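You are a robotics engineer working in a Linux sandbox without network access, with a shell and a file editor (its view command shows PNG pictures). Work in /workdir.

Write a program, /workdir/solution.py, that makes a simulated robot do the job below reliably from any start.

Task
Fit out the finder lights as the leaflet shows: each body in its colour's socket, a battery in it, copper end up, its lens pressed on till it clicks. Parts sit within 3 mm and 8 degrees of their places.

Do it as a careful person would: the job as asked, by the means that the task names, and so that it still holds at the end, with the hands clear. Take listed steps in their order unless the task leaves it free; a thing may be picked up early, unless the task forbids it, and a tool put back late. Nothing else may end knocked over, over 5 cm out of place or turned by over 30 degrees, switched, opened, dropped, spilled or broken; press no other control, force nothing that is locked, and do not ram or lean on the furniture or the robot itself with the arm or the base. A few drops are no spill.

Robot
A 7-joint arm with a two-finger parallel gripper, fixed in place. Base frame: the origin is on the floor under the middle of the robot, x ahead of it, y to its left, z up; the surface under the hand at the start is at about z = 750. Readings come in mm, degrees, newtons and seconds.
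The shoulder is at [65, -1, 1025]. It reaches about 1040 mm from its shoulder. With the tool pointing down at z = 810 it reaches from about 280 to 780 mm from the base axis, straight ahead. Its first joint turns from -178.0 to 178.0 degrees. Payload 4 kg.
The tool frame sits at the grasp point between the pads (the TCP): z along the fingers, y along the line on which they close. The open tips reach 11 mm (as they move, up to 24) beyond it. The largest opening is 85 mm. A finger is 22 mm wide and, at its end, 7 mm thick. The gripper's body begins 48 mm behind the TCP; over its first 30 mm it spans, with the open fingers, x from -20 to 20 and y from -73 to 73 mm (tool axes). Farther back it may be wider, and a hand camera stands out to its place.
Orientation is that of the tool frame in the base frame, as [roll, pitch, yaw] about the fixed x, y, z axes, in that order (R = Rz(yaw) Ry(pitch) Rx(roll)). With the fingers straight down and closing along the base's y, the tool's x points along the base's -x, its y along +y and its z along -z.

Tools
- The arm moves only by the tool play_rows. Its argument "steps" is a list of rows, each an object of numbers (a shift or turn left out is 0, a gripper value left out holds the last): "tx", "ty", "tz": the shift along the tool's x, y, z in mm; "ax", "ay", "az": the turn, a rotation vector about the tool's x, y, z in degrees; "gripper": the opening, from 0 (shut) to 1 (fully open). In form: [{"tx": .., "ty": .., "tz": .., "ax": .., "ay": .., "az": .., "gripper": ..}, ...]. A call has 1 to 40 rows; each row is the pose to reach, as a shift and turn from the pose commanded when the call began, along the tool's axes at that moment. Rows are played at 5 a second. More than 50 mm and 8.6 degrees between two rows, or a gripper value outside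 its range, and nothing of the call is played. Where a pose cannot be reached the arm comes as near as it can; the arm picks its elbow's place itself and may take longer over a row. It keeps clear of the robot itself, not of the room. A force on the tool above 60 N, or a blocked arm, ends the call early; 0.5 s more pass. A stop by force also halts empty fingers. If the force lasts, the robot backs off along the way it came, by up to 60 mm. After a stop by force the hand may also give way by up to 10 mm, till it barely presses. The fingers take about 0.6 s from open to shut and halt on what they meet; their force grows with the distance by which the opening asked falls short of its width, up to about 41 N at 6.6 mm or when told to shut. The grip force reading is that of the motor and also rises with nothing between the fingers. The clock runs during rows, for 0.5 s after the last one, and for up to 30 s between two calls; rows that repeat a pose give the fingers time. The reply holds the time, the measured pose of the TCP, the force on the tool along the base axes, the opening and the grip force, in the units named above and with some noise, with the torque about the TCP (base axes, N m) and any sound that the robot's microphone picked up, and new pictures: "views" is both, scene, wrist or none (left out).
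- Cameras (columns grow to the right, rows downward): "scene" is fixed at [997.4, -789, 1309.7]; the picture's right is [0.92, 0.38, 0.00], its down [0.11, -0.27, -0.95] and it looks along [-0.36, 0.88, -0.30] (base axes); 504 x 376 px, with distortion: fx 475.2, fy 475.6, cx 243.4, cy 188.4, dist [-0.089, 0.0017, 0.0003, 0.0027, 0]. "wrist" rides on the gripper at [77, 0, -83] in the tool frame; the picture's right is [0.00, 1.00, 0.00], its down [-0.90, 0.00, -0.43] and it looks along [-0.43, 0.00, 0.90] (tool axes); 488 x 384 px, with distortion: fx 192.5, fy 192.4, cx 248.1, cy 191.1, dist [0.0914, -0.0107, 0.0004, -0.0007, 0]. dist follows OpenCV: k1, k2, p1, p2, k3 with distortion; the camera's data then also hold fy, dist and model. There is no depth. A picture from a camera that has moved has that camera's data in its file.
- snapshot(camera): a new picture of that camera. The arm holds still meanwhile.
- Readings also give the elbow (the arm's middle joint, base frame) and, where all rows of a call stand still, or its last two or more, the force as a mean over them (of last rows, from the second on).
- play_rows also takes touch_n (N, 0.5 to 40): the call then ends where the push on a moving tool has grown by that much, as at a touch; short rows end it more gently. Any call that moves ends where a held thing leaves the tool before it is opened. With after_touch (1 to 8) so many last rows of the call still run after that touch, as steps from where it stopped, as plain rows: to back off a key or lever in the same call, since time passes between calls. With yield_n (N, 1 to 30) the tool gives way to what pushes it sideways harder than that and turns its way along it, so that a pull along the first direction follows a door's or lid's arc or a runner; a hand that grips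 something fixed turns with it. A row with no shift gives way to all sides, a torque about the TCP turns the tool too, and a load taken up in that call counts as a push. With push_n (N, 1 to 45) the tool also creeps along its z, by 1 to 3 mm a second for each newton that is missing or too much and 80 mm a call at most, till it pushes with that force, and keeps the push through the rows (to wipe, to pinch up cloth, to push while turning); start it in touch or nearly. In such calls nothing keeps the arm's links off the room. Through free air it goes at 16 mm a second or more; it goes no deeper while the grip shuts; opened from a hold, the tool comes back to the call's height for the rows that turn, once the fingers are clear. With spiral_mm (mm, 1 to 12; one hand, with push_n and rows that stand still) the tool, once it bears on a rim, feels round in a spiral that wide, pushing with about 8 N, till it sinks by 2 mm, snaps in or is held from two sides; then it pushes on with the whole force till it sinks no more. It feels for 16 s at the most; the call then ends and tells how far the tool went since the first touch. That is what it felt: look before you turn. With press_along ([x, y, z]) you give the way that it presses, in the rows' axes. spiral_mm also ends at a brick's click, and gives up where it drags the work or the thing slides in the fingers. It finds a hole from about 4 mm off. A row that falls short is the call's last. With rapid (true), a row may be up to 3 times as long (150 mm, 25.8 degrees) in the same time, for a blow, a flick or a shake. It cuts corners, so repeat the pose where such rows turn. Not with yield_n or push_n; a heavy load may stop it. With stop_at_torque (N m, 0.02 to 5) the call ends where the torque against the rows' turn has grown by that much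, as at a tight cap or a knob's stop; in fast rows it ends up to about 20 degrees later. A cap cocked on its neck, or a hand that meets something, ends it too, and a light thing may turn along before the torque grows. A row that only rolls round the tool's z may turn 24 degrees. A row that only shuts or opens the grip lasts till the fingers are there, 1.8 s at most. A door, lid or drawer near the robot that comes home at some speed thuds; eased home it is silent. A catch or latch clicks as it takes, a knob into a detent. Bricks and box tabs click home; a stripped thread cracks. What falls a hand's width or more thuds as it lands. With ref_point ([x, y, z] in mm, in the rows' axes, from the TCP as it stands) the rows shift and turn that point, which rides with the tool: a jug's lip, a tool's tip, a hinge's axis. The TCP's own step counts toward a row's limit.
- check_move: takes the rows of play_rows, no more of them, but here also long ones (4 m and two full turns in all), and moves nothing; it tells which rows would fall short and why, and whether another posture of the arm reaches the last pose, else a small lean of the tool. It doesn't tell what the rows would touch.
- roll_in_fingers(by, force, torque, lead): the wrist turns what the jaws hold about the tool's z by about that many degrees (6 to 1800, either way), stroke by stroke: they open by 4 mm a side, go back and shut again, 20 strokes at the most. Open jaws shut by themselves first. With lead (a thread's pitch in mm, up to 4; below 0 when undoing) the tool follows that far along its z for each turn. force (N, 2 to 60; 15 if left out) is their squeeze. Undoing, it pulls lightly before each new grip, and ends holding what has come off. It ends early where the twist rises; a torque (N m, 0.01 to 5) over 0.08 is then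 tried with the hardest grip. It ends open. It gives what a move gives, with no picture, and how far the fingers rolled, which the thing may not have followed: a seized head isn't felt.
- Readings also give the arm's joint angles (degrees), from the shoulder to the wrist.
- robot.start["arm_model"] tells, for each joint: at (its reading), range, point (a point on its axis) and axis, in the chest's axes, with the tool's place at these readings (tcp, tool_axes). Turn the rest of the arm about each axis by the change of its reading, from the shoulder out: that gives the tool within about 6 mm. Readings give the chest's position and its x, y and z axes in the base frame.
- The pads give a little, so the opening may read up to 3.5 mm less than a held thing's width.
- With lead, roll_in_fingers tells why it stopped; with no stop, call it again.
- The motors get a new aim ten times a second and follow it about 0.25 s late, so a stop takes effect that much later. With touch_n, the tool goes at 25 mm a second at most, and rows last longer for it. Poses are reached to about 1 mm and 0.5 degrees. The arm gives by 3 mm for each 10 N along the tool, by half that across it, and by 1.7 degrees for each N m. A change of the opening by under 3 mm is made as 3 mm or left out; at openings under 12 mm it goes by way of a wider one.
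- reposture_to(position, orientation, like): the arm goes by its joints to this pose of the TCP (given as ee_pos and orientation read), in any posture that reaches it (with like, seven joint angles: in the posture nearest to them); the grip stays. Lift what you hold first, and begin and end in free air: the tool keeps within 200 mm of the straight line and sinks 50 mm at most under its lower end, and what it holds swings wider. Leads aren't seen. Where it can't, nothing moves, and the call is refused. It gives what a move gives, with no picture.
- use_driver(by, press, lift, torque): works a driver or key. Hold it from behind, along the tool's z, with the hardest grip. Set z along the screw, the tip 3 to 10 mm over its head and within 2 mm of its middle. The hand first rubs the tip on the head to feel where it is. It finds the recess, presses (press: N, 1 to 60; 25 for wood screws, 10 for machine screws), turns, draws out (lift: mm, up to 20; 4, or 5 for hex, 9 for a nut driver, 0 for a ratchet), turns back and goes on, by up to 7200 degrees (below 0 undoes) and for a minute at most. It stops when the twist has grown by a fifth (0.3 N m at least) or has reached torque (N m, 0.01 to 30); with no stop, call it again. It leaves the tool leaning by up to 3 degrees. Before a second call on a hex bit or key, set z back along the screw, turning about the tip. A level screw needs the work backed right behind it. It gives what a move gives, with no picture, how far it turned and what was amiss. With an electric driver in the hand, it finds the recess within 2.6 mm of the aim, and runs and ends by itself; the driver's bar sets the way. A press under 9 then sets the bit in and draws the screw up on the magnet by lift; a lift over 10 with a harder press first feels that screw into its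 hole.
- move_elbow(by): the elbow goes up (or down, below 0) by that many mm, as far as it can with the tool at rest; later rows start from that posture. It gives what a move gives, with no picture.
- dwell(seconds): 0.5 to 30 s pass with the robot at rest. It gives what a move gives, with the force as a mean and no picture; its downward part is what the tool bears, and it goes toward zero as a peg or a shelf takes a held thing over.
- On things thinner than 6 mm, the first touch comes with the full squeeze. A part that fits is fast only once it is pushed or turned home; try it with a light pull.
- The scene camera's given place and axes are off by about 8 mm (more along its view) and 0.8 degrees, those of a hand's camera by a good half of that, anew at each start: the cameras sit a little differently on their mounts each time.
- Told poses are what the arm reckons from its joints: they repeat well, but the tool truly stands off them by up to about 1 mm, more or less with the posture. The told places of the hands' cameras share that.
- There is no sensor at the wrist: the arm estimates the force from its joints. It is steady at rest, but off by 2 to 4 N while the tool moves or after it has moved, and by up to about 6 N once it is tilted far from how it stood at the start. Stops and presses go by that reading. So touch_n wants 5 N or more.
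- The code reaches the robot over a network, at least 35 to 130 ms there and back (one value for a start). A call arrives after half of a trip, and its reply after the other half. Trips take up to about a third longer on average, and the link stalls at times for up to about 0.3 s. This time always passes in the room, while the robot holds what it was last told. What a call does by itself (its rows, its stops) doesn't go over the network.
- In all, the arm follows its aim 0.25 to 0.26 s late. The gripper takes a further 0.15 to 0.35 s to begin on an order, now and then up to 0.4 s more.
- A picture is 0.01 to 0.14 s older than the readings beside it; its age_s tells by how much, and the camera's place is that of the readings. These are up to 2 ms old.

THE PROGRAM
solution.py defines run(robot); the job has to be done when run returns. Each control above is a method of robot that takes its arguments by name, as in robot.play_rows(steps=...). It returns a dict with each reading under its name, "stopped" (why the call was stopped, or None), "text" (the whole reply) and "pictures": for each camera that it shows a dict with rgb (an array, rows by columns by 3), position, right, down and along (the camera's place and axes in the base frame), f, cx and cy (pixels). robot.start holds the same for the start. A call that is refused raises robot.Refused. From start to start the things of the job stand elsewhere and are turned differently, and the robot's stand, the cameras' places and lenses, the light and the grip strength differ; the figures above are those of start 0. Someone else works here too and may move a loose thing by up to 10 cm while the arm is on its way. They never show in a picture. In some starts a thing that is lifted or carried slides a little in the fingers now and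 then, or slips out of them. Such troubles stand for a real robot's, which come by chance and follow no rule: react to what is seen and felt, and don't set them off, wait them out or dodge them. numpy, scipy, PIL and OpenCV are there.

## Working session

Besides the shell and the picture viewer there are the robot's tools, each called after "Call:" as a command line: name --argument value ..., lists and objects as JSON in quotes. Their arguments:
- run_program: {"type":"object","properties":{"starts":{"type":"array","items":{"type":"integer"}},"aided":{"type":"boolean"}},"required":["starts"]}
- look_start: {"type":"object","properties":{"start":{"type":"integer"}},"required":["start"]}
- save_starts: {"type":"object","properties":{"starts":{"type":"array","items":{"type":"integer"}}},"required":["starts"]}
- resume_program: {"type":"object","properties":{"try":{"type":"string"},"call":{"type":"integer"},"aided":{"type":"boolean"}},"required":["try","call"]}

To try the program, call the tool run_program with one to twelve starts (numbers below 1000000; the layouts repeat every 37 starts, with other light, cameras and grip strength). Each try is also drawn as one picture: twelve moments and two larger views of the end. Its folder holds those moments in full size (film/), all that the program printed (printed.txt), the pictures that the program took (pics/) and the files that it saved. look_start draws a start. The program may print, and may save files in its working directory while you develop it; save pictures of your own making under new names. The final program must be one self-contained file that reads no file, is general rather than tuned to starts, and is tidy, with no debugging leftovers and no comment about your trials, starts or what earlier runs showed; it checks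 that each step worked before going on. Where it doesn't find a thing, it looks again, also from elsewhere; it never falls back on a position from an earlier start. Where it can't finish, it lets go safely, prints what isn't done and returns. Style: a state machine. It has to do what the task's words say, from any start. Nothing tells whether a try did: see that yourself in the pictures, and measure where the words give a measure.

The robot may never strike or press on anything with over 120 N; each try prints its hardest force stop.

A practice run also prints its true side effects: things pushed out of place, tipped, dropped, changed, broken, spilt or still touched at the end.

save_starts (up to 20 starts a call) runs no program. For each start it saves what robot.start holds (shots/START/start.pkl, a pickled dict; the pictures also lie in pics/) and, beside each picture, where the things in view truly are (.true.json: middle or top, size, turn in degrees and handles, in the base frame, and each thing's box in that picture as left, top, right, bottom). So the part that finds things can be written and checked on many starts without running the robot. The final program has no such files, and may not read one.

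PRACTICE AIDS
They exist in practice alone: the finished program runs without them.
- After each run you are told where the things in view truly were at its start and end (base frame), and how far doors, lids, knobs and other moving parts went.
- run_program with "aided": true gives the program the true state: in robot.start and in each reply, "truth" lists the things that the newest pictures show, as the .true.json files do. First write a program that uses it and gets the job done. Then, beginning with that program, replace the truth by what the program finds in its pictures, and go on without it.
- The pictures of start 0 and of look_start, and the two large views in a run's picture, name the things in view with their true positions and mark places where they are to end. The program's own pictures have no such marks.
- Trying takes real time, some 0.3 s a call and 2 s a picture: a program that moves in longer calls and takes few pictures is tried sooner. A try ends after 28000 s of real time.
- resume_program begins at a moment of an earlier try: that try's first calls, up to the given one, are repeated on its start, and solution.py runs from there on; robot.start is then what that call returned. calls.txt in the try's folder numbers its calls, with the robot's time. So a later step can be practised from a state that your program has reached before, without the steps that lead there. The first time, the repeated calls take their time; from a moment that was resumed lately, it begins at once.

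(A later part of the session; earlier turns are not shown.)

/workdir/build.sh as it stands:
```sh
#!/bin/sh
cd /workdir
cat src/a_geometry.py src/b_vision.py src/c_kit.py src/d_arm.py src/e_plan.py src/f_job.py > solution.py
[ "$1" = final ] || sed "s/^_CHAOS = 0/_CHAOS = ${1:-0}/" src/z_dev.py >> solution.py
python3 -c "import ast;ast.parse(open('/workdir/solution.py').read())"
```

```bash
cd /workdir && W=170 python3 chk.py runs/016_start17 | sed 's/ tilt 0 head 0.0//; s/side .* F/F/' | cut -c1-150; grep shows_colour runs/016_start17/debug.txt | awk '{printf "%s ", $3}'; ./build.sh final; cp solution.py old/final_a.py; grep -n -i "chaos\|_log\|pickle\|open(\|truth\|trial\|start [0-9]" solution.py; grep -n "print(" solution.py
```

```text
== runs/016_start17
  [116] purple body | measure purple body [305.3 699.2 771.5] tilt 0 head -28.8 s 1.00 -> None
  [182] battery seat | find_again battery [375.1 455.4 774.5] tilt 0 head 166.4 s 0.64 off 0.7 turned 0.0
  [213] red lens | CHAOS no press
  [216] press
  [216] red lens | feel 38 left 19.1 F [-0.3, -3.9, 21.7]
  [267] purple lens | CHAOS no press
  [270] press
  [270] purple lens | feel 38 left 18.8 F [-1.0, -2.9, 22.9]
  [281] purple lens | shows_seated True yellow lens [0.64 0.41 1.88] s 0.90
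  [287] press
  [287] purple lens | feel 38 left 19.1 F [0.7, -2.0, 22.3]
1.0 1.0 1.0 1.0 1.0 1.0 1.0 1.0 1.0 1.0 1234:            print("Stopping:", reason)
1564:            print("The hand could not be taken clear:", stop)
1566:            print("Not done: no light is fitted out.")
1570:            print(f"Not done: the {socket.colour} light lacks its {', '.join(STEPS[socket.filled:])}. {socket.trouble}")
1572:            print("All five lights are fitted out.")
```

Call:
run_program --starts '[200,201,202,203,204,205,206,207,208,209,210,211]'

```text
start 200: the program ran to its end; ended at 416 s after 248 calls; force stops 0; side effects: none; picture: runs/017_start200/film.png
truly, at the start (base frame, mm): red light body middle [136.0, 645.0, 774.0], turned -10.0 degrees; battery middle [177.0, 513.0, 778.0], turned 45.0 degrees; yellow light body middle [115.0, 577.0, 774.0], turned -95.0 degrees; battery middle [208.0, 482.0, 778.0], turned 45.0 degrees; green light body middle [157.0, 709.0, 774.0], turned 35.0 degrees; battery middle [239.0, 451.0, 778.0], turned 45.0 degrees; blue light body middle [73.0, 621.0, 774.0], turned -65.0 degrees; battery middle [270.0, 420.0, 778.0], turned 45.0 degrees; purple light body middle [203.0, 664.0, 774.0], turned -120.0 degrees; battery middle [301.0, 389.0, 778.0], turned 45.0 degrees; red lens middle [365.0, 325.0, 767.0], turned 45.0 degrees; yellow lens middle [495.0, 371.0, 767.0], turned 45.0 degrees; green lens middle [407.0, 283.0, 767.0], turned 45.0 degrees; blue lens middle [430.0, 348.0, 767.0], turned 45.0 degrees; purple lens middle [452.0, 413.0, 767.0], turned 45.0 degrees
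truly, at the end (base frame, mm): red light body middle [254.0, 603.0, 786.0], turned -45.0 degrees; yellow light body middle [288.0, 569.0, 786.0], turned -45.0 degrees; green light body middle [322.0, 535.0, 786.0], turned -45.0 degrees; blue light body middle [356.0, 501.0, 786.0], turned -45.0 degrees; purple light body middle [390.0, 467.0, 786.0], turned -47.0 degrees; red lens middle [253.0, 601.0, 815.0], turned 45.0 degrees; yellow lens middle [286.0, 567.0, 815.0], turned 0.0 degrees; green lens middle [320.0, 534.0, 815.0], turned 90.0 degrees; blue lens middle [354.0, 500.0, 815.0], turned 45.0 degrees; purple lens middle [388.0, 466.0, 815.0], turned 45.0 degrees; charging dock middle [320.0, 533.0, 769.0], turned -45.0 degrees; kit tray middle [283.0, 495.0, 760.0], turned -45.0 degrees; pen button middle [533.0, 439.0, 755.0], slid to -0.0 (shut 0.0, open 5.0); full paper roll middle [449.0, 708.0, 778.0], turned 105.0 degrees; ballpoint pen middle [567.0, 499.0, 755.0], turned -28.0 degrees; printer feed button middle [555.0, 645.0, 796.0], slid to -0.0 (shut 0.0, open 2.0)
truly, parts that move: pen button slides from 0 (shut) to 5 (open) mm: -0 at the start, -0 to -0 on the way, -0 at the end; printer feed button slides from 0 (shut) to 2 (open) mm: -0 at the start, -0 to -0 on the way, -0 at the end
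All five lights are fitted out.

start 201: the program ran to its end; ended at 387 s after 243 calls; force stops 0; side effects: none; picture: runs/017_start201/film.png
truly, at the start (base frame, mm): red light body middle [136.0, 645.0, 774.0], turned -10.0 degrees; battery middle [177.0, 513.0, 778.0], turned 45.0 degrees; yellow light body middle [115.0, 577.0, 774.0], turned -95.0 degrees; battery middle [208.0, 482.0, 778.0], turned 45.0 degrees; green light body middle [157.0, 709.0, 774.0], turned 35.0 degrees; battery middle [239.0, 451.0, 778.0], turned 45.0 degrees; blue light body middle [73.0, 621.0, 774.0], turned -65.0 degrees; battery middle [270.0, 420.0, 778.0], turned 45.0 degrees; purple light body middle [203.0, 664.0, 774.0], turned -120.0 degrees; battery middle [301.0, 389.0, 778.0], turned 45.0 degrees; red lens middle [365.0, 325.0, 767.0], turned 45.0 degrees; yellow lens middle [495.0, 371.0, 767.0], turned 45.0 degrees; green lens middle [407.0, 283.0, 767.0], turned 45.0 degrees; blue lens middle [430.0, 348.0, 767.0], turned 45.0 degrees; purple lens middle [452.0, 413.0, 767.0], turned 45.0 degrees; ballpoint pen middle [567.0, 499.0, 755.0], turned -28.0 degrees
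truly, at the end (base frame, mm): red light body middle [253.0, 603.0, 786.0], turned -44.0 degrees; yellow light body middle [288.0, 569.0, 786.0], turned -44.0 degrees; green light body middle [321.0, 535.0, 786.0], turned -44.0 degrees; blue light body middle [356.0, 501.0, 786.0], turned -44.0 degrees; purple light body middle [390.0, 467.0, 786.0], turned -45.0 degrees; red lens middle [251.0, 601.0, 815.0], turned 45.0 degrees; yellow lens middle [286.0, 567.0, 815.0], turned 0.0 degrees; green lens middle [320.0, 533.0, 815.0], turned 105.0 degrees; blue lens middle [354.0, 499.0, 815.0], turned 45.0 degrees; purple lens middle [388.0, 465.0, 815.0], turned 45.0 degrees; charging dock middle [320.0, 533.0, 769.0], turned -45.0 degrees; kit tray middle [283.0, 495.0, 760.0], turned -45.0 degrees; pen button middle [533.0, 439.0, 755.0], slid to -0.0 (shut 0.0, open 5.0); full paper roll middle [449.0, 708.0, 778.0], turned 105.0 degrees; ballpoint pen middle [567.0, 499.0, 755.0], turned -28.0 degrees; printer feed button middle [555.0, 645.0, 796.0], slid to -0.0 (shut 0.0, open 2.0)
truly, parts that move: pen button slides from 0 (shut) to 5 (open) mm: -0 at the start, -0 to -0 on the way, -0 at the end; printer feed button slides from 0 (shut) to 2 (open) mm: -0 at the start, -0 to -0 on the way, -0 at the end
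All five lights are fitted out.

start 202: the program ran to its end; ended at 415 s after 245 calls; force stops 0; side effects: none; picture: runs/017_start202/film.png
truly, at the start (base frame, mm): red light body middle [242.0, 680.0, 774.0], turned -10.0 degrees; battery middle [283.0, 549.0, 778.0], turned 45.0 degrees; yellow light body middle [221.0, 612.0, 774.0], turned -95.0 degrees; battery middle [314.0, 518.0, 778.0], turned 45.0 degrees; green light body middle [263.0, 745.0, 774.0], turned 35.0 degrees; battery middle [345.0, 487.0, 778.0], turned 45.0 degrees; blue light body middle [179.0, 656.0, 774.0], turned -65.0 degrees; battery middle [376.0, 456.0, 778.0], turned 45.0 degrees; purple light body middle [309.0, 699.0, 774.0], turned -120.0 degrees; battery middle [407.0, 424.0, 778.0], turned 45.0 degrees; red lens middle [471.0, 361.0, 767.0], turned 45.0 degrees; yellow lens middle [601.0, 406.0, 767.0], turned 45.0 degrees; green lens middle [513.0, 318.0, 767.0], turned 45.0 degrees; blue lens middle [536.0, 383.0, 767.0], turned 45.0 degrees; purple lens middle [558.0, 449.0, 767.0], turned 45.0 degrees; kit tray middle [389.0, 530.0, 760.0], turned -45.0 degrees
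truly, at the end (base frame, mm): red light body middle [360.0, 638.0, 786.0], turned -45.0 degrees; yellow light body middle [394.0, 604.0, 786.0], turned -44.0 degrees; green light body middle [428.0, 570.0, 786.0], turned -43.0 degrees; blue light body middle [462.0, 536.0, 786.0], turned -44.0 degrees; purple light body middle [496.0, 503.0, 786.0], turned -46.0 degrees; red lens middle [358.0, 637.0, 815.0], turned 45.0 degrees; yellow lens middle [393.0, 603.0, 815.0], turned 1.0 degrees; green lens middle [426.0, 569.0, 815.0], turned -15.0 degrees; blue lens middle [460.0, 535.0, 815.0], turned 46.0 degrees; purple lens middle [494.0, 501.0, 815.0], turned 45.0 degrees; charging dock middle [426.0, 568.0, 769.0], turned -45.0 degrees; kit tray middle [389.0, 531.0, 760.0], turned -45.0 degrees; pen button middle [639.0, 474.0, 755.0], slid to -0.0 (shut 0.0, open 5.0); full paper roll middle [555.0, 743.0, 778.0], turned 105.0 degrees; ballpoint pen middle [673.0, 534.0, 755.0], turned -28.0 degrees; printer feed button middle [661.0, 680.0, 796.0], slid to -0.0 (shut 0.0, open 2.0)
truly, parts that move: pen button slides from 0 (shut) to 5 (open) mm: -0 at the start, -0 to -0 on the way, -0 at the end; printer feed button slides from 0 (shut) to 2 (open) mm: -0 at the start, -0 to -0 on the way, -0 at the end
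All five lights are fitted out.

start 203: the program ran to its end; ended at 405 s after 243 calls; force stops 0; side effects: none; picture: runs/017_start203/film.png
truly, at the start (base frame, mm): red light body middle [652.0, 359.0, 774.0], turned -55.0 degrees; battery middle [588.0, 238.0, 778.0], turned 0.0 degrees; yellow light body middle [590.0, 326.0, 774.0], turned -140.0 degrees; battery middle [588.0, 194.0, 778.0], turned 0.0 degrees; green light body middle [713.0, 390.0, 774.0], turned -10.0 degrees; battery middle [588.0, 150.0, 778.0], turned 0.0 degrees; blue light body middle [590.0, 387.0, 774.0], turned -110.0 degrees; battery middle [588.0, 106.0, 778.0], turned 0.0 degrees; purple light body middle [713.0, 325.0, 774.0], turned -165.0 degrees; battery middle [588.0, 62.0, 778.0], turned 0.0 degrees; red lens middle [588.0, -28.0, 767.0], turned 0.0 degrees; yellow lens middle [712.0, -88.0, 767.0], turned 0.0 degrees; green lens middle [588.0, -88.0, 767.0], turned 0.0 degrees; blue lens middle [650.0, -58.0, 767.0], turned 0.0 degrees; purple lens middle [712.0, -28.0, 767.0], turned 0.0 degrees; kit tray middle [650.0, 150.0, 760.0], turned -90.0 degrees
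truly, at the end (base frame, mm): red light body middle [706.0, 247.0, 786.0], turned -89.0 degrees; yellow light body middle [706.0, 198.0, 786.0], turned -89.0 degrees; green light body middle [706.0, 150.0, 786.0], turned -88.0 degrees; blue light body middle [706.0, 102.0, 786.0], turned -89.0 degrees; purple light body middle [706.0, 54.0, 786.0], turned -90.0 degrees; red lens middle [704.0, 246.0, 815.0], turned 0.0 degrees; yellow lens middle [703.0, 198.0, 815.0], turned -45.0 degrees; green lens middle [703.0, 150.0, 815.0], turned -60.0 degrees; blue lens middle [704.0, 102.0, 815.0], turned 0.0 degrees; purple lens middle [704.0, 54.0, 815.0], turned 0.0 degrees; charging dock middle [703.0, 150.0, 769.0], turned -90.0 degrees; kit tray middle [650.0, 150.0, 760.0], turned -90.0 degrees; pen button middle [787.0, -67.0, 755.0], slid to -0.0 (shut 0.0, open 5.0); full paper roll middle [918.0, 183.0, 778.0], turned 60.0 degrees; ballpoint pen middle [854.0, -48.0, 755.0], turned -73.0 degrees; printer feed button middle [948.0, 63.0, 796.0], slid to -0.0 (shut 0.0, open 2.0)
truly, parts that move: pen button slides from 0 (shut) to 5 (open) mm: -0 at the start, -0 to -0 on the way, -0 at the end; printer feed button slides from 0 (shut) to 2 (open) mm: -0 at the start, -0 to -0 on the way, -0 at the end
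All five lights are fitted out.

start 204: the program ran to its end; ended at 415 s after 242 calls; force stops 0; side effects: none; picture: runs/017_start204/film.png
truly, at the start (base frame, mm): red light body middle [242.0, 680.0, 774.0], turned -10.0 degrees; battery middle [283.0, 549.0, 778.0], turned 45.0 degrees; yellow light body middle [221.0, 612.0, 774.0], turned -95.0 degrees; battery middle [314.0, 518.0, 778.0], turned 45.0 degrees; green light body middle [263.0, 745.0, 774.0], turned 35.0 degrees; battery middle [345.0, 487.0, 778.0], turned 45.0 degrees; blue light body middle [179.0, 656.0, 774.0], turned -65.0 degrees; battery middle [376.0, 456.0, 778.0], turned 45.0 degrees; purple light body middle [309.0, 699.0, 774.0], turned -120.0 degrees; battery middle [407.0, 424.0, 778.0], turned 45.0 degrees; red lens middle [471.0, 361.0, 767.0], turned 45.0 degrees; yellow lens middle [601.0, 406.0, 767.0], turned 45.0 degrees; green lens middle [513.0, 318.0, 767.0], turned 45.0 degrees; blue lens middle [536.0, 383.0, 767.0], turned 45.0 degrees; purple lens middle [558.0, 449.0, 767.0], turned 45.0 degrees
truly, at the end (base frame, mm): red light body middle [360.0, 638.0, 786.0], turned -46.0 degrees; yellow light body middle [394.0, 604.0, 786.0], turned -46.0 degrees; green light body middle [428.0, 571.0, 786.0], turned -44.0 degrees; blue light body middle [462.0, 537.0, 786.0], turned -46.0 degrees; purple light body middle [496.0, 503.0, 786.0], turned -45.0 degrees; red lens middle [358.0, 637.0, 815.0], turned 45.0 degrees; yellow lens middle [392.0, 603.0, 815.0], turned 90.0 degrees; green lens middle [427.0, 569.0, 815.0], turned -15.0 degrees; blue lens middle [461.0, 535.0, 815.0], turned 45.0 degrees; purple lens middle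 [495.0, 501.0, 815.0], turned 45.0 degrees; charging dock middle [426.0, 568.0, 769.0], turned -45.0 degrees; kit tray middle [389.0, 531.0, 760.0], turned -45.0 degrees; pen button middle [639.0, 474.0, 755.0], slid to -0.0 (shut 0.0, open 5.0); full paper roll middle [555.0, 743.0, 778.0], turned 105.0 degrees; ballpoint pen middle [673.0, 534.0, 755.0], turned -28.0 degrees; printer feed button middle [661.0, 680.0, 796.0], slid to -0.0 (shut 0.0, open 2.0)
truly, parts that move: pen button slides from 0 (shut) to 5 (open) mm: -0 at the start, -0 to -0 on the way, -0 at the end; printer feed button slides from 0 (shut) to 2 (open) mm: -0 at the start, -0 to -0 on the way, -0 at the end
All five lights are fitted out.

start 205: the program ran to its end; ended at 418 s after 254 calls; force stops 0; side effects: none; picture: runs/017_start205/film.png
truly, at the start (base frame, mm): red light body middle [101.0, 680.0, 774.0], turned -10.0 degrees; battery middle [141.0, 549.0, 778.0], turned 45.0 degrees; yellow light body middle [80.0, 612.0, 774.0], turned -95.0 degrees; battery middle [172.0, 518.0, 778.0], turned 45.0 degrees; green light body middle [121.0, 745.0, 774.0], turned 35.0 degrees; battery middle [203.0, 487.0, 778.0], turned 45.0 degrees; blue light body middle [37.0, 656.0, 774.0], turned -65.0 degrees; battery middle [235.0, 455.0, 778.0], turned 45.0 degrees; purple light body middle [167.0, 699.0, 774.0], turned -120.0 degrees; battery middle [266.0, 424.0, 778.0], turned 45.0 degrees; red lens middle [329.0, 361.0, 767.0], turned 45.0 degrees; yellow lens middle [459.0, 406.0, 767.0], turned 45.0 degrees; green lens middle [372.0, 318.0, 767.0], turned 45.0 degrees; blue lens middle [394.0, 383.0, 767.0], turned 45.0 degrees; purple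 lens middle [417.0, 448.0, 767.0], turned 45.0 degrees; kit tray middle [247.0, 530.0, 760.0], turned -45.0 degrees
truly, at the end (base frame, mm): red light body middle [218.0, 638.0, 786.0], turned -46.0 degrees; yellow light body middle [253.0, 604.0, 786.0], turned -45.0 degrees; green light body middle [286.0, 570.0, 786.0], turned -45.0 degrees; blue light body middle [321.0, 537.0, 786.0], turned -45.0 degrees; purple light body middle [354.0, 502.0, 786.0], turned -46.0 degrees; red lens middle [217.0, 637.0, 815.0], turned 45.0 degrees; yellow lens middle [251.0, 603.0, 815.0], turned 0.0 degrees; green lens middle [285.0, 569.0, 815.0], turned 90.0 degrees; blue lens middle [319.0, 535.0, 815.0], turned 45.0 degrees; purple lens middle [353.0, 501.0, 815.0], turned 45.0 degrees; charging dock middle [284.0, 568.0, 769.0], turned -45.0 degrees; kit tray middle [247.0, 531.0, 760.0], turned -45.0 degrees; pen button middle [497.0, 474.0, 755.0], slid to -0.0 (shut 0.0, open 5.0); full paper roll middle [413.0, 743.0, 778.0], turned 105.0 degrees; ballpoint pen middle [531.0, 534.0, 755.0], turned -28.0 degrees; printer feed button middle [519.0, 680.0, 796.0], slid to -0.0 (shut 0.0, open 2.0)
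truly, parts that move: pen button slides from 0 (shut) to 5 (open) mm: -0 at the start, -0 to -0 on the way, -0 at the end; printer feed button slides from 0 (shut) to 2 (open) mm: -0 at the start, -0 to -0 on the way, -0 at the end
All five lights are fitted out.

start 206: the program ran to its end; ended at 394 s after 243 calls; force stops 0; side effects: none; picture: runs/017_start206/film.png
truly, at the start (base frame, mm): red light body middle [502.0, 459.0, 774.0], turned -55.0 degrees; battery middle [438.0, 338.0, 778.0], turned 0.0 degrees; yellow light body middle [440.0, 426.0, 774.0], turned -140.0 degrees; battery middle [438.0, 294.0, 778.0], turned 0.0 degrees; green light body middle [563.0, 490.0, 774.0], turned -10.0 degrees; battery middle [438.0, 250.0, 778.0], turned 0.0 degrees; blue light body middle [440.0, 487.0, 774.0], turned -110.0 degrees; battery middle [438.0, 206.0, 778.0], turned 0.0 degrees; purple light body middle [563.0, 425.0, 774.0], turned -165.0 degrees; battery middle [438.0, 162.0, 778.0], turned 0.0 degrees; red lens middle [438.0, 72.0, 767.0], turned 0.0 degrees; yellow lens middle [562.0, 12.0, 767.0], turned 0.0 degrees; green lens middle [438.0, 12.0, 767.0], turned 0.0 degrees; blue lens middle [500.0, 42.0, 767.0], turned 0.0 degrees; purple lens middle [562.0, 72.0, 767.0], turned 0.0 degrees; charging dock middle [552.0, 250.0, 769.0], turned -90.0 degrees
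truly, at the end (base frame, mm): red light body middle [556.0, 346.0, 786.0], turned -90.0 degrees; yellow light body middle [556.0, 299.0, 786.0], turned -90.0 degrees; green light body middle [556.0, 251.0, 786.0], turned -91.0 degrees; blue light body middle [556.0, 203.0, 786.0], turned -90.0 degrees; purple light body middle [556.0, 155.0, 786.0], turned -91.0 degrees; red lens middle [554.0, 346.0, 815.0], turned 0.0 degrees; yellow lens middle [553.0, 299.0, 815.0], turned 45.0 degrees; green lens middle [554.0, 251.0, 815.0], turned 45.0 degrees; blue lens middle [554.0, 203.0, 815.0], turned 0.0 degrees; purple lens middle [553.0, 155.0, 815.0], turned 0.0 degrees; charging dock middle [553.0, 251.0, 769.0], turned -90.0 degrees; kit tray middle [500.0, 250.0, 760.0], turned -90.0 degrees; pen button middle [637.0, 33.0, 755.0], slid to -0.0 (shut 0.0, open 5.0); full paper roll middle [768.0, 283.0, 778.0], turned 60.0 degrees; ballpoint pen middle [704.0, 52.0, 755.0], turned -73.0 degrees; printer feed button middle [798.0, 163.0, 796.0], slid to -0.0 (shut 0.0, open 2.0)
truly, parts that move: pen button slides from 0 (shut) to 5 (open) mm: -0 at the start, -0 to -0 on the way, -0 at the end; printer feed button slides from 0 (shut) to 2 (open) mm: -0 at the start, -0 to -0 on the way, -0 at the end
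All five lights are fitted out.

start 207: the program ran to its end; ended at 395 s after 242 calls; force stops 0; side effects: none; picture: runs/017_start207/film.png
truly, at the start (base frame, mm): red light body middle [101.0, 680.0, 774.0], turned -10.0 degrees; battery middle [141.0, 549.0, 778.0], turned 45.0 degrees; yellow light body middle [80.0, 612.0, 774.0], turned -95.0 degrees; battery middle [173.0, 518.0, 778.0], turned 45.0 degrees; green light body middle [122.0, 745.0, 774.0], turned 35.0 degrees; battery middle [204.0, 486.0, 778.0], turned 45.0 degrees; blue light body middle [38.0, 656.0, 774.0], turned -65.0 degrees; battery middle [235.0, 455.0, 778.0], turned 45.0 degrees; purple light body middle [168.0, 699.0, 774.0], turned -120.0 degrees; battery middle [266.0, 424.0, 778.0], turned 45.0 degrees; red lens middle [330.0, 361.0, 767.0], turned 45.0 degrees; yellow lens middle [460.0, 406.0, 767.0], turned 45.0 degrees; green lens middle [372.0, 318.0, 767.0], turned 45.0 degrees; blue lens middle [395.0, 383.0, 767.0], turned 45.0 degrees; purple lens middle [417.0, 448.0, 767.0], turned 45.0 degrees; kit tray middle [247.0, 530.0, 760.0], turned -45.0 degrees
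truly, at the end (base frame, mm): red light body middle [219.0, 638.0, 786.0], turned -44.0 degrees; yellow light body middle [253.0, 604.0, 786.0], turned -45.0 degrees; green light body middle [287.0, 571.0, 786.0], turned -44.0 degrees; blue light body middle [321.0, 537.0, 786.0], turned -44.0 degrees; purple light body middle [355.0, 503.0, 786.0], turned -46.0 degrees; red lens middle [217.0, 637.0, 815.0], turned 45.0 degrees; yellow lens middle [251.0, 602.0, 815.0], turned 0.0 degrees; green lens middle [285.0, 569.0, 815.0], turned 90.0 degrees; blue lens middle [319.0, 535.0, 815.0], turned 45.0 degrees; purple lens middle [353.0, 501.0, 815.0], turned 45.0 degrees; charging dock middle [285.0, 568.0, 769.0], turned -45.0 degrees; kit tray middle [248.0, 531.0, 760.0], turned -45.0 degrees; pen button middle [498.0, 474.0, 755.0], slid to -0.0 (shut 0.0, open 5.0); full paper roll middle [414.0, 743.0, 778.0], turned 105.0 degrees; ballpoint pen middle [532.0, 534.0, 755.0], turned -28.0 degrees; printer feed button middle [519.0, 680.0, 796.0], slid to -0.0 (shut 0.0, open 2.0)
truly, parts that move: pen button slides from 0 (shut) to 5 (open) mm: -0 at the start, -0 to -0 on the way, -0 at the end; printer feed button slides from 0 (shut) to 2 (open) mm: -0 at the start, -0 to -0 on the way, -0 at the end
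All five lights are fitted out.

start 208: the program ran to its end; ended at 390 s after 242 calls; force stops 0; side effects: none; picture: runs/017_start208/film.png
truly, at the start (base frame, mm): red light body middle [101.0, 680.0, 774.0], turned -10.0 degrees; battery middle [141.0, 549.0, 778.0], turned 45.0 degrees; yellow light body middle [80.0, 612.0, 774.0], turned -95.0 degrees; battery middle [172.0, 518.0, 778.0], turned 45.0 degrees; green light body middle [121.0, 745.0, 774.0], turned 35.0 degrees; battery middle [203.0, 487.0, 778.0], turned 45.0 degrees; blue light body middle [37.0, 656.0, 774.0], turned -65.0 degrees; battery middle [235.0, 455.0, 778.0], turned 45.0 degrees; purple light body middle [167.0, 699.0, 774.0], turned -120.0 degrees; battery middle [266.0, 424.0, 778.0], turned 45.0 degrees; red lens middle [329.0, 361.0, 767.0], turned 45.0 degrees; yellow lens middle [459.0, 406.0, 767.0], turned 45.0 degrees; green lens middle [372.0, 318.0, 767.0], turned 45.0 degrees; blue lens middle [394.0, 383.0, 767.0], turned 45.0 degrees; purple lens middle [417.0, 448.0, 767.0], turned 45.0 degrees; kit tray middle [247.0, 530.0, 760.0], turned -45.0 degrees
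truly, at the end (base frame, mm): red light body middle [219.0, 638.0, 786.0], turned -44.0 degrees; yellow light body middle [253.0, 604.0, 786.0], turned -44.0 degrees; green light body middle [287.0, 570.0, 786.0], turned -43.0 degrees; blue light body middle [321.0, 536.0, 786.0], turned -43.0 degrees; purple light body middle [355.0, 502.0, 786.0], turned -44.0 degrees; red lens middle [217.0, 636.0, 815.0], turned 45.0 degrees; yellow lens middle [251.0, 602.0, 815.0], turned 0.0 degrees; green lens middle [285.0, 568.0, 815.0], turned 0.0 degrees; blue lens middle [320.0, 535.0, 815.0], turned 45.0 degrees; purple lens middle [354.0, 501.0, 815.0], turned 45.0 degrees; charging dock middle [285.0, 568.0, 769.0], turned -45.0 degrees; kit tray middle [248.0, 530.0, 760.0], turned -45.0 degrees; pen button middle [497.0, 474.0, 755.0], slid to -0.0 (shut 0.0, open 5.0); full paper roll middle [413.0, 743.0, 778.0], turned 105.0 degrees; ballpoint pen middle [531.0, 534.0, 755.0], turned -28.0 degrees; printer feed button middle [519.0, 680.0, 796.0], slid to -0.0 (shut 0.0, open 2.0)
truly, parts that move: pen button slides from 0 (shut) to 5 (open) mm: -0 at the start, -0 to -0 on the way, -0 at the end; printer feed button slides from 0 (shut) to 2 (open) mm: -0 at the start, -0 to -0 on the way, -0 at the end
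All five lights are fitted out.

start 209: the program ran to its end; ended at 388 s after 242 calls; force stops 0; side effects: none; picture: runs/017_start209/film.png
truly, at the start (base frame, mm): red light body middle [101.0, 609.0, 774.0], turned -10.0 degrees; battery middle [141.0, 478.0, 778.0], turned 45.0 degrees; yellow light body middle [80.0, 541.0, 774.0], turned -95.0 degrees; battery middle [172.0, 447.0, 778.0], turned 45.0 degrees; green light body middle [121.0, 674.0, 774.0], turned 35.0 degrees; battery middle [203.0, 416.0, 778.0], turned 45.0 degrees; blue light body middle [37.0, 585.0, 774.0], turned -65.0 degrees; battery middle [235.0, 385.0, 778.0], turned 45.0 degrees; purple light body middle [167.0, 628.0, 774.0], turned -120.0 degrees; battery middle [266.0, 354.0, 778.0], turned 45.0 degrees; red lens middle [329.0, 290.0, 767.0], turned 45.0 degrees; yellow lens middle [459.0, 335.0, 767.0], turned 45.0 degrees; green lens middle [372.0, 248.0, 767.0], turned 45.0 degrees; blue lens middle [394.0, 313.0, 767.0], turned 45.0 degrees; purple lens middle [417.0, 378.0, 767.0], turned 45.0 degrees; kit tray middle [247.0, 460.0, 760.0], turned -45.0 degrees
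truly, at the end (base frame, mm): red light body middle [218.0, 568.0, 786.0], turned -45.0 degrees; yellow light body middle [252.0, 534.0, 786.0], turned -44.0 degrees; blue light body middle [321.0, 466.0, 786.0], turned -45.0 degrees; purple light body middle [355.0, 432.0, 786.0], turned -45.0 degrees; red lens middle [216.0, 566.0, 815.0], turned 45.0 degrees; yellow lens middle [250.0, 532.0, 815.0], turned -16.0 degrees; green lens middle [285.0, 498.0, 815.0], turned 90.0 degrees; blue lens middle [319.0, 464.0, 815.0], turned 45.0 degrees; purple lens middle [353.0, 431.0, 815.0], turned 45.0 degrees; charging dock middle [284.0, 498.0, 769.0], turned -45.0 degrees; kit tray middle [247.0, 460.0, 760.0], turned -45.0 degrees; pen button middle [497.0, 403.0, 755.0], slid to -0.0 (shut 0.0, open 5.0); full paper roll middle [413.0, 673.0, 778.0], turned 105.0 degrees; ballpoint pen middle [531.0, 464.0, 755.0], turned -28.0 degrees; printer power button middle [550.0, 587.0, 796.0], slid to -0.0 (shut 0.0, open 2.0); label printer middle [559.0, 633.0, 775.0], turned -35.0 degrees
truly, parts that move: pen button slides from 0 (shut) to 5 (open) mm: -0 at the start, -0 to -0 on the way, -0 at the end; printer power button slides from 0 (shut) to 2 (open) mm: -0 at the start, -0 to -0 on the way, -0 at the end
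All five lights are fitted out.

start 210: the program ran to its end; ended at 416 s after 243 calls; force stops 0; side effects: none; picture: runs/017_start210/film.png
truly, at the start (base frame, mm): red light body middle [652.0, 359.0, 774.0], turned -55.0 degrees; battery middle [588.0, 238.0, 778.0], turned 0.0 degrees; yellow light body middle [590.0, 326.0, 774.0], turned -140.0 degrees; battery middle [588.0, 194.0, 778.0], turned 0.0 degrees; green light body middle [713.0, 390.0, 774.0], turned -10.0 degrees; battery middle [588.0, 150.0, 778.0], turned 0.0 degrees; blue light body middle [590.0, 387.0, 774.0], turned -110.0 degrees; battery middle [588.0, 106.0, 778.0], turned 0.0 degrees; purple light body middle [713.0, 325.0, 774.0], turned -165.0 degrees; battery middle [588.0, 62.0, 778.0], turned 0.0 degrees; red lens middle [588.0, -28.0, 767.0], turned 0.0 degrees; yellow lens middle [712.0, -88.0, 767.0], turned 0.0 degrees; green lens middle [588.0, -88.0, 767.0], turned 0.0 degrees; blue lens middle [650.0, -58.0, 767.0], turned 0.0 degrees; purple lens middle [712.0, -28.0, 767.0], turned 0.0 degrees; kit tray middle [650.0, 150.0, 760.0], turned -90.0 degrees
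truly, at the end (base frame, mm): red light body middle [706.0, 246.0, 786.0], turned -90.0 degrees; yellow light body middle [706.0, 198.0, 786.0], turned -90.0 degrees; green light body middle [706.0, 150.0, 786.0], turned -90.0 degrees; blue light body middle [706.0, 102.0, 786.0], turned -90.0 degrees; purple light body middle [707.0, 54.0, 786.0], turned -91.0 degrees; red lens middle [704.0, 246.0, 815.0], turned 0.0 degrees; yellow lens middle [704.0, 198.0, 815.0], turned -45.0 degrees; green lens middle [704.0, 150.0, 815.0], turned -60.0 degrees; blue lens middle [704.0, 102.0, 815.0], turned 0.0 degrees; purple lens middle [704.0, 54.0, 815.0], turned 0.0 degrees; charging dock middle [703.0, 150.0, 769.0], turned -90.0 degrees; kit tray middle [650.0, 150.0, 760.0], turned -90.0 degrees; pen button middle [787.0, -67.0, 755.0], slid to -0.0 (shut 0.0, open 5.0); full paper roll middle [918.0, 183.0, 778.0], turned 60.0 degrees; ballpoint pen middle [854.0, -48.0, 755.0], turned -73.0 degrees; label printer middle [993.0, 52.0, 775.0], turned -80.0 degrees
truly, parts that move: pen button slides from 0 (shut) to 5 (open) mm: -0 at the start, -0 to -0 on the way, -0 at the end
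All five lights are fitted out.

start 211: the program ran to its end; ended at 414 s after 243 calls; force stops 0; side effects: none; picture: runs/017_start211/film.png
truly, at the start (base frame, mm): red light body middle [136.0, 574.0, 774.0], turned -10.0 degrees; yellow light body middle [116.0, 506.0, 774.0], turned -95.0 degrees; battery middle [208.0, 412.0, 778.0], turned 45.0 degrees; green light body middle [157.0, 638.0, 774.0], turned 35.0 degrees; battery middle [239.0, 380.0, 778.0], turned 45.0 degrees; blue light body middle [73.0, 550.0, 774.0], turned -65.0 degrees; battery middle [270.0, 349.0, 778.0], turned 45.0 degrees; purple light body middle [203.0, 593.0, 774.0], turned -120.0 degrees; battery middle [301.0, 318.0, 778.0], turned 45.0 degrees; red lens middle [365.0, 255.0, 767.0], turned 45.0 degrees; yellow lens middle [495.0, 300.0, 767.0], turned 45.0 degrees; green lens middle [407.0, 212.0, 767.0], turned 45.0 degrees; blue lens middle [430.0, 277.0, 767.0], turned 45.0 degrees; purple lens middle [453.0, 342.0, 767.0], turned 45.0 degrees; charging dock middle [320.0, 461.0, 769.0], turned -45.0 degrees; kit tray middle [283.0, 424.0, 760.0], turned -45.0 degrees
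truly, at the end (base frame, mm): red light body middle [254.0, 532.0, 786.0], turned -46.0 degrees; yellow light body middle [288.0, 498.0, 786.0], turned -42.0 degrees; blue light body middle [356.0, 430.0, 786.0], turned -45.0 degrees; purple light body middle [390.0, 396.0, 786.0], turned -46.0 degrees; red lens middle [252.0, 530.0, 815.0], turned 45.0 degrees; yellow lens middle [286.0, 496.0, 815.0], turned 90.0 degrees; green lens middle [320.0, 463.0, 815.0], turned -15.0 degrees; blue lens middle [354.0, 429.0, 815.0], turned 45.0 degrees; purple lens middle [388.0, 395.0, 815.0], turned 45.0 degrees; charging dock middle [320.0, 462.0, 769.0], turned -45.0 degrees; kit tray middle [283.0, 425.0, 760.0], turned -45.0 degrees; pen button middle [533.0, 368.0, 755.0], slid to -0.0 (shut 0.0, open 5.0); full paper roll middle [449.0, 637.0, 778.0], turned 105.0 degrees; ballpoint pen middle [567.0, 428.0, 755.0], turned -28.0 degrees; label printer middle [595.0, 597.0, 775.0], turned -35.0 degrees; paper end middle [598.0, 600.0, 790.0], its own corners [[577.0, 620.0, 764.0], [623.0, 588.0, 764.0], [628.0, 595.0, 806.0], [582.0, 628.0, 806.0]], 42% lying open
truly, parts that move: printer test button slides from 0 (shut) to 2 (open) mm: -0 at the start, -0 to -0 on the way, -0 at the end; printer power button slides from 0 (shut) to 2 (open) mm: -0 at the start, -0 to -0 on the way, -0 at the end; pen button slides from 0 (shut) to 5 (open) mm: -0 at the start, -0 to -0 on the way, -0 at the end
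All five lights are fitted out.
```

```bash
cd /workdir && cmp solution.py old/final_a.py && echo same && wc -l solution.py && ls runs | tail -15 && ls runs/017_start209 && for s in 200 205 209 211; do echo "== $s"; cat runs/017_start$s/printed.txt; done
```

```text
same
1576 solution.py
015_start17
015_start5
016_start17
017_start200
017_start201
017_start202
017_start203
017_start204
017_start205
017_start206
017_start207
017_start208
017_start209
017_start210
017_start211
calls.txt
film
film.png
pics
printed.txt
solution.py
== 200
All five lights are fitted out.
== 205
All five lights are fitted out.
== 209
All five lights are fitted out.
== 211
All five lights are fitted out.
```

View /workdir/runs/017_start209/film.png

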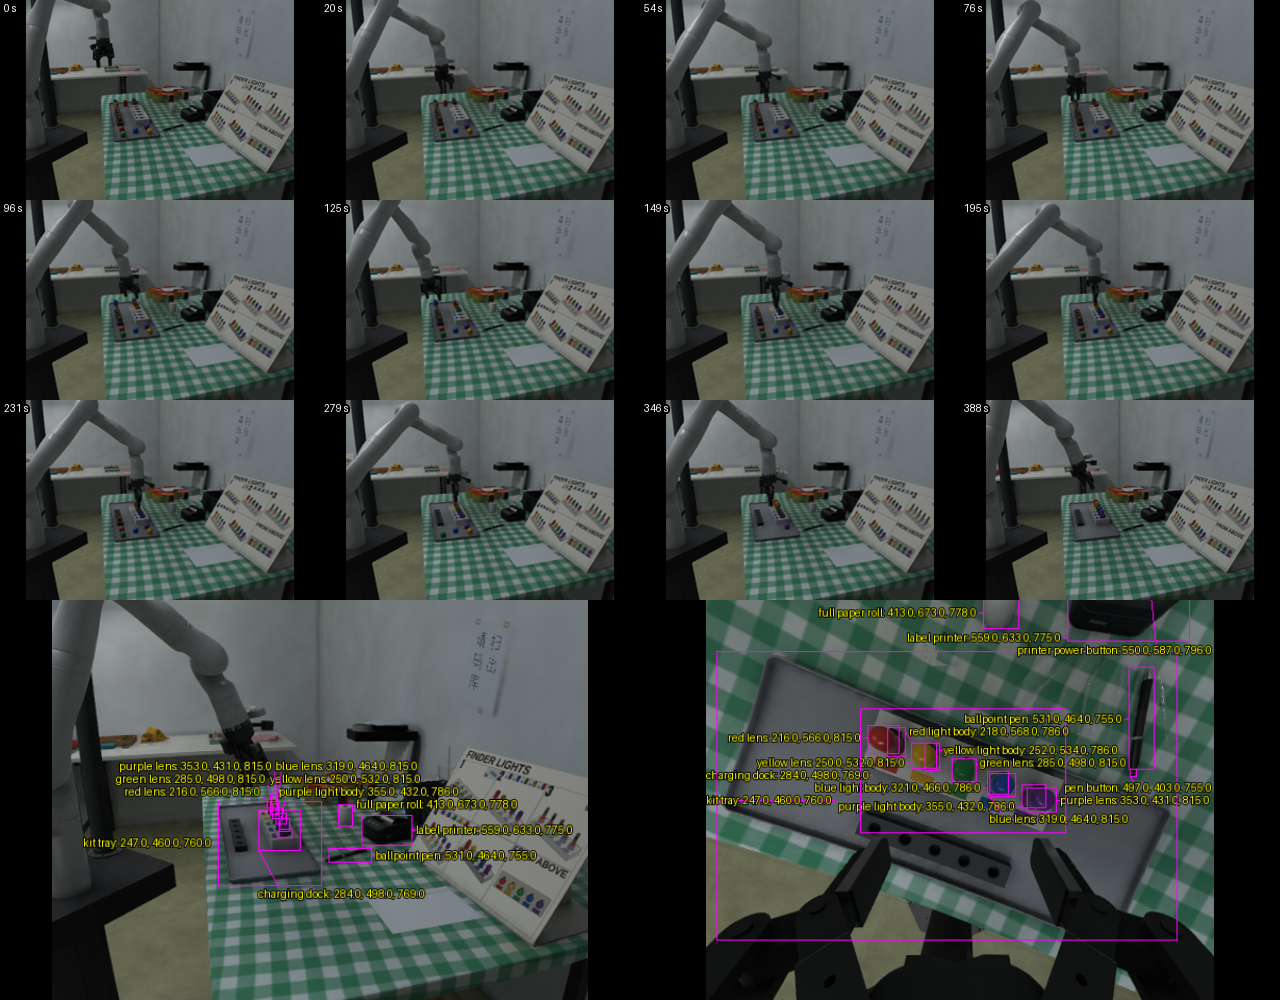

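```bash
cd /workdir && head -c 2500 runs/017_start209/calls.txt; echo; echo ...; for s in $(seq 200 211); do echo "$s clicks: $(grep -ci click runs/017_start$s/calls.txt) thud: $(grep -ci thud runs/017_start$s/calls.txt) lines: $(wc -l < runs/017_start$s/calls.txt) pics: $(ls runs/017_start$s/pics/*.png | wc -l)"; done; ls runs/017_start209/pics | tail -8; ls runs/017_start209/film
```

```text
1 4.2 s play_rows
2 4.2 s snapshot
3 6.5 s play_rows
4 6.5 s snapshot
5 9.7 s play_rows
6 9.7 s snapshot
7 12.8 s play_rows
8 12.9 s snapshot
9 16.1 s play_rows
10 16.1 s snapshot
11 20.0 s play_rows
12 20.0 s snapshot
13 22.8 s play_rows
14 22.8 s snapshot
15 24.3 s play_rows
16 24.4 s snapshot
17 26.5 s play_rows
18 26.6 s snapshot
19 28.7 s play_rows
20 28.8 s snapshot
21 37.7 s play_rows
22 37.8 s snapshot
23 39.5 s play_rows
24 39.5 s snapshot
25 41.3 s play_rows
26 41.4 s snapshot
27 47.1 s play_rows
28 47.1 s snapshot
29 48.2 s play_rows
30 50.0 s play_rows
31 51.1 s play_rows
32 54.2 s play_rows
33 54.3 s snapshot
34 57.1 s play_rows
35 60.2 s play_rows
36 61.4 s play_rows
37 62.5 s play_rows
38 62.5 s snapshot
39 65.8 s play_rows
40 65.8 s snapshot
41 67.6 s play_rows
42 67.6 s snapshot
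43 69.3 s play_rows
44 69.4 s snapshot
45 75.8 s play_rows
46 75.8 s snapshot
47 76.9 s play_rows
48 78.6 s play_rows
49 79.8 s play_rows
50 83.3 s play_rows
51 83.3 s snapshot
52 86.0 s play_rows
53 89.2 s play_rows
54 90.3 s play_rows
55 91.4 s play_rows
56 91.5 s snapshot
57 93.9 s play_rows
58 94.0 s snapshot
59 95.7 s play_rows
60 95.8 s snapshot
61 97.5 s play_rows
62 97.6 s snapshot
63 103.5 s play_rows
64 103.5 s snapshot
65 104.6 s play_rows
66 106.3 s play_rows
67 107.7 s play_rows
68 112.0 s play_rows
69 112.0 s snapshot
70 114.9 s play_rows
71 118.0 s play_rows
72 119.0 s play_rows
73 120.1 s play_rows
74 120.1 s snapshot
75 122.8 s play_rows
76 122.9 s snapshot
77 124.7 s play_rows
78 124.7 s snapshot
79 126.5 s play_rows
80 126.5 s snapshot
81 132.7 s play_rows
82 132.8 s snapshot
83 133.8 s play_rows
84 135.5 s play_rows
85 136.8 s play_rows
86 141.0 s play_rows
87 141.0 s snapshot
88 143.8 s play_rows
89 146.9 s play_rows
90 148.0 s play_rows
91 149.2 s play_rows
92 149.2 s snapshot
93 151.7 s play_rows
94 151.8 s snapshot
95 153.5 s play_rows
96 153.6 s snapshot
97 155.3 s play_rows
98 155.4 s snapshot
99 163.0 s play_rows
100 163.0 s snapshot
101 164.1 s play_rows
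102 165.8 s play_rows
103 167.2 s play_rows
104 171.5 s play_rows
105 171.6 s snapshot
106 174.4 s play_rows
107 177.5 s play_rows
108 178.6 s play_rows
109 179.8 s play_rows
110 179.8 s snapshot
111 182.7 s play_rows
112 182.7 s snapshot
113 183.7 s play_rows
114 185.3 s play_rows
115 186.4 s play_rows
116 189.2 s play_rows
117 189.2 s snapshot
118 191.2 s play_rows
119 195.3 s play_rows
120 196.4 s play_rows
121 197.6 s play_rows
122 197.6 s snapshot
123 200.1 s play_rows
124 200.1 s s
...
200 clicks: 0 thud: 0 lines: 248 pics: 78
201 clicks: 0 thud: 0 lines: 243 pics: 75
202 clicks: 0 thud: 0 lines: 245 pics: 75
203 clicks: 0 thud: 0 lines: 243 pics: 75
204 clicks: 0 thud: 0 lines: 242 pics: 75
205 clicks: 0 thud: 0 lines: 254 pics: 81
206 clicks: 0 thud: 0 lines: 243 pics: 75
207 clicks: 0 thud: 0 lines: 242 pics: 75
208 clicks: 0 thud: 0 lines: 242 pics: 75
209 clicks: 0 thud: 0 lines: 242 pics: 75
210 clicks: 0 thud: 0 lines: 243 pics: 75
211 clicks: 0 thud: 0 lines: 243 pics: 75
270_wrist.json
270_wrist.png
272_wrist.json
272_wrist.png
275_wrist.json
275_wrist.png
277_wrist.json
277_wrist.png
00_0s.png
01_20s.png
02_54s.png
03_76s.png
04_96s.png
05_125s.png
06_149s.png
07_195s.png
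08_231s.png
09_279s.png
10_346s.png
11_388s.png
```

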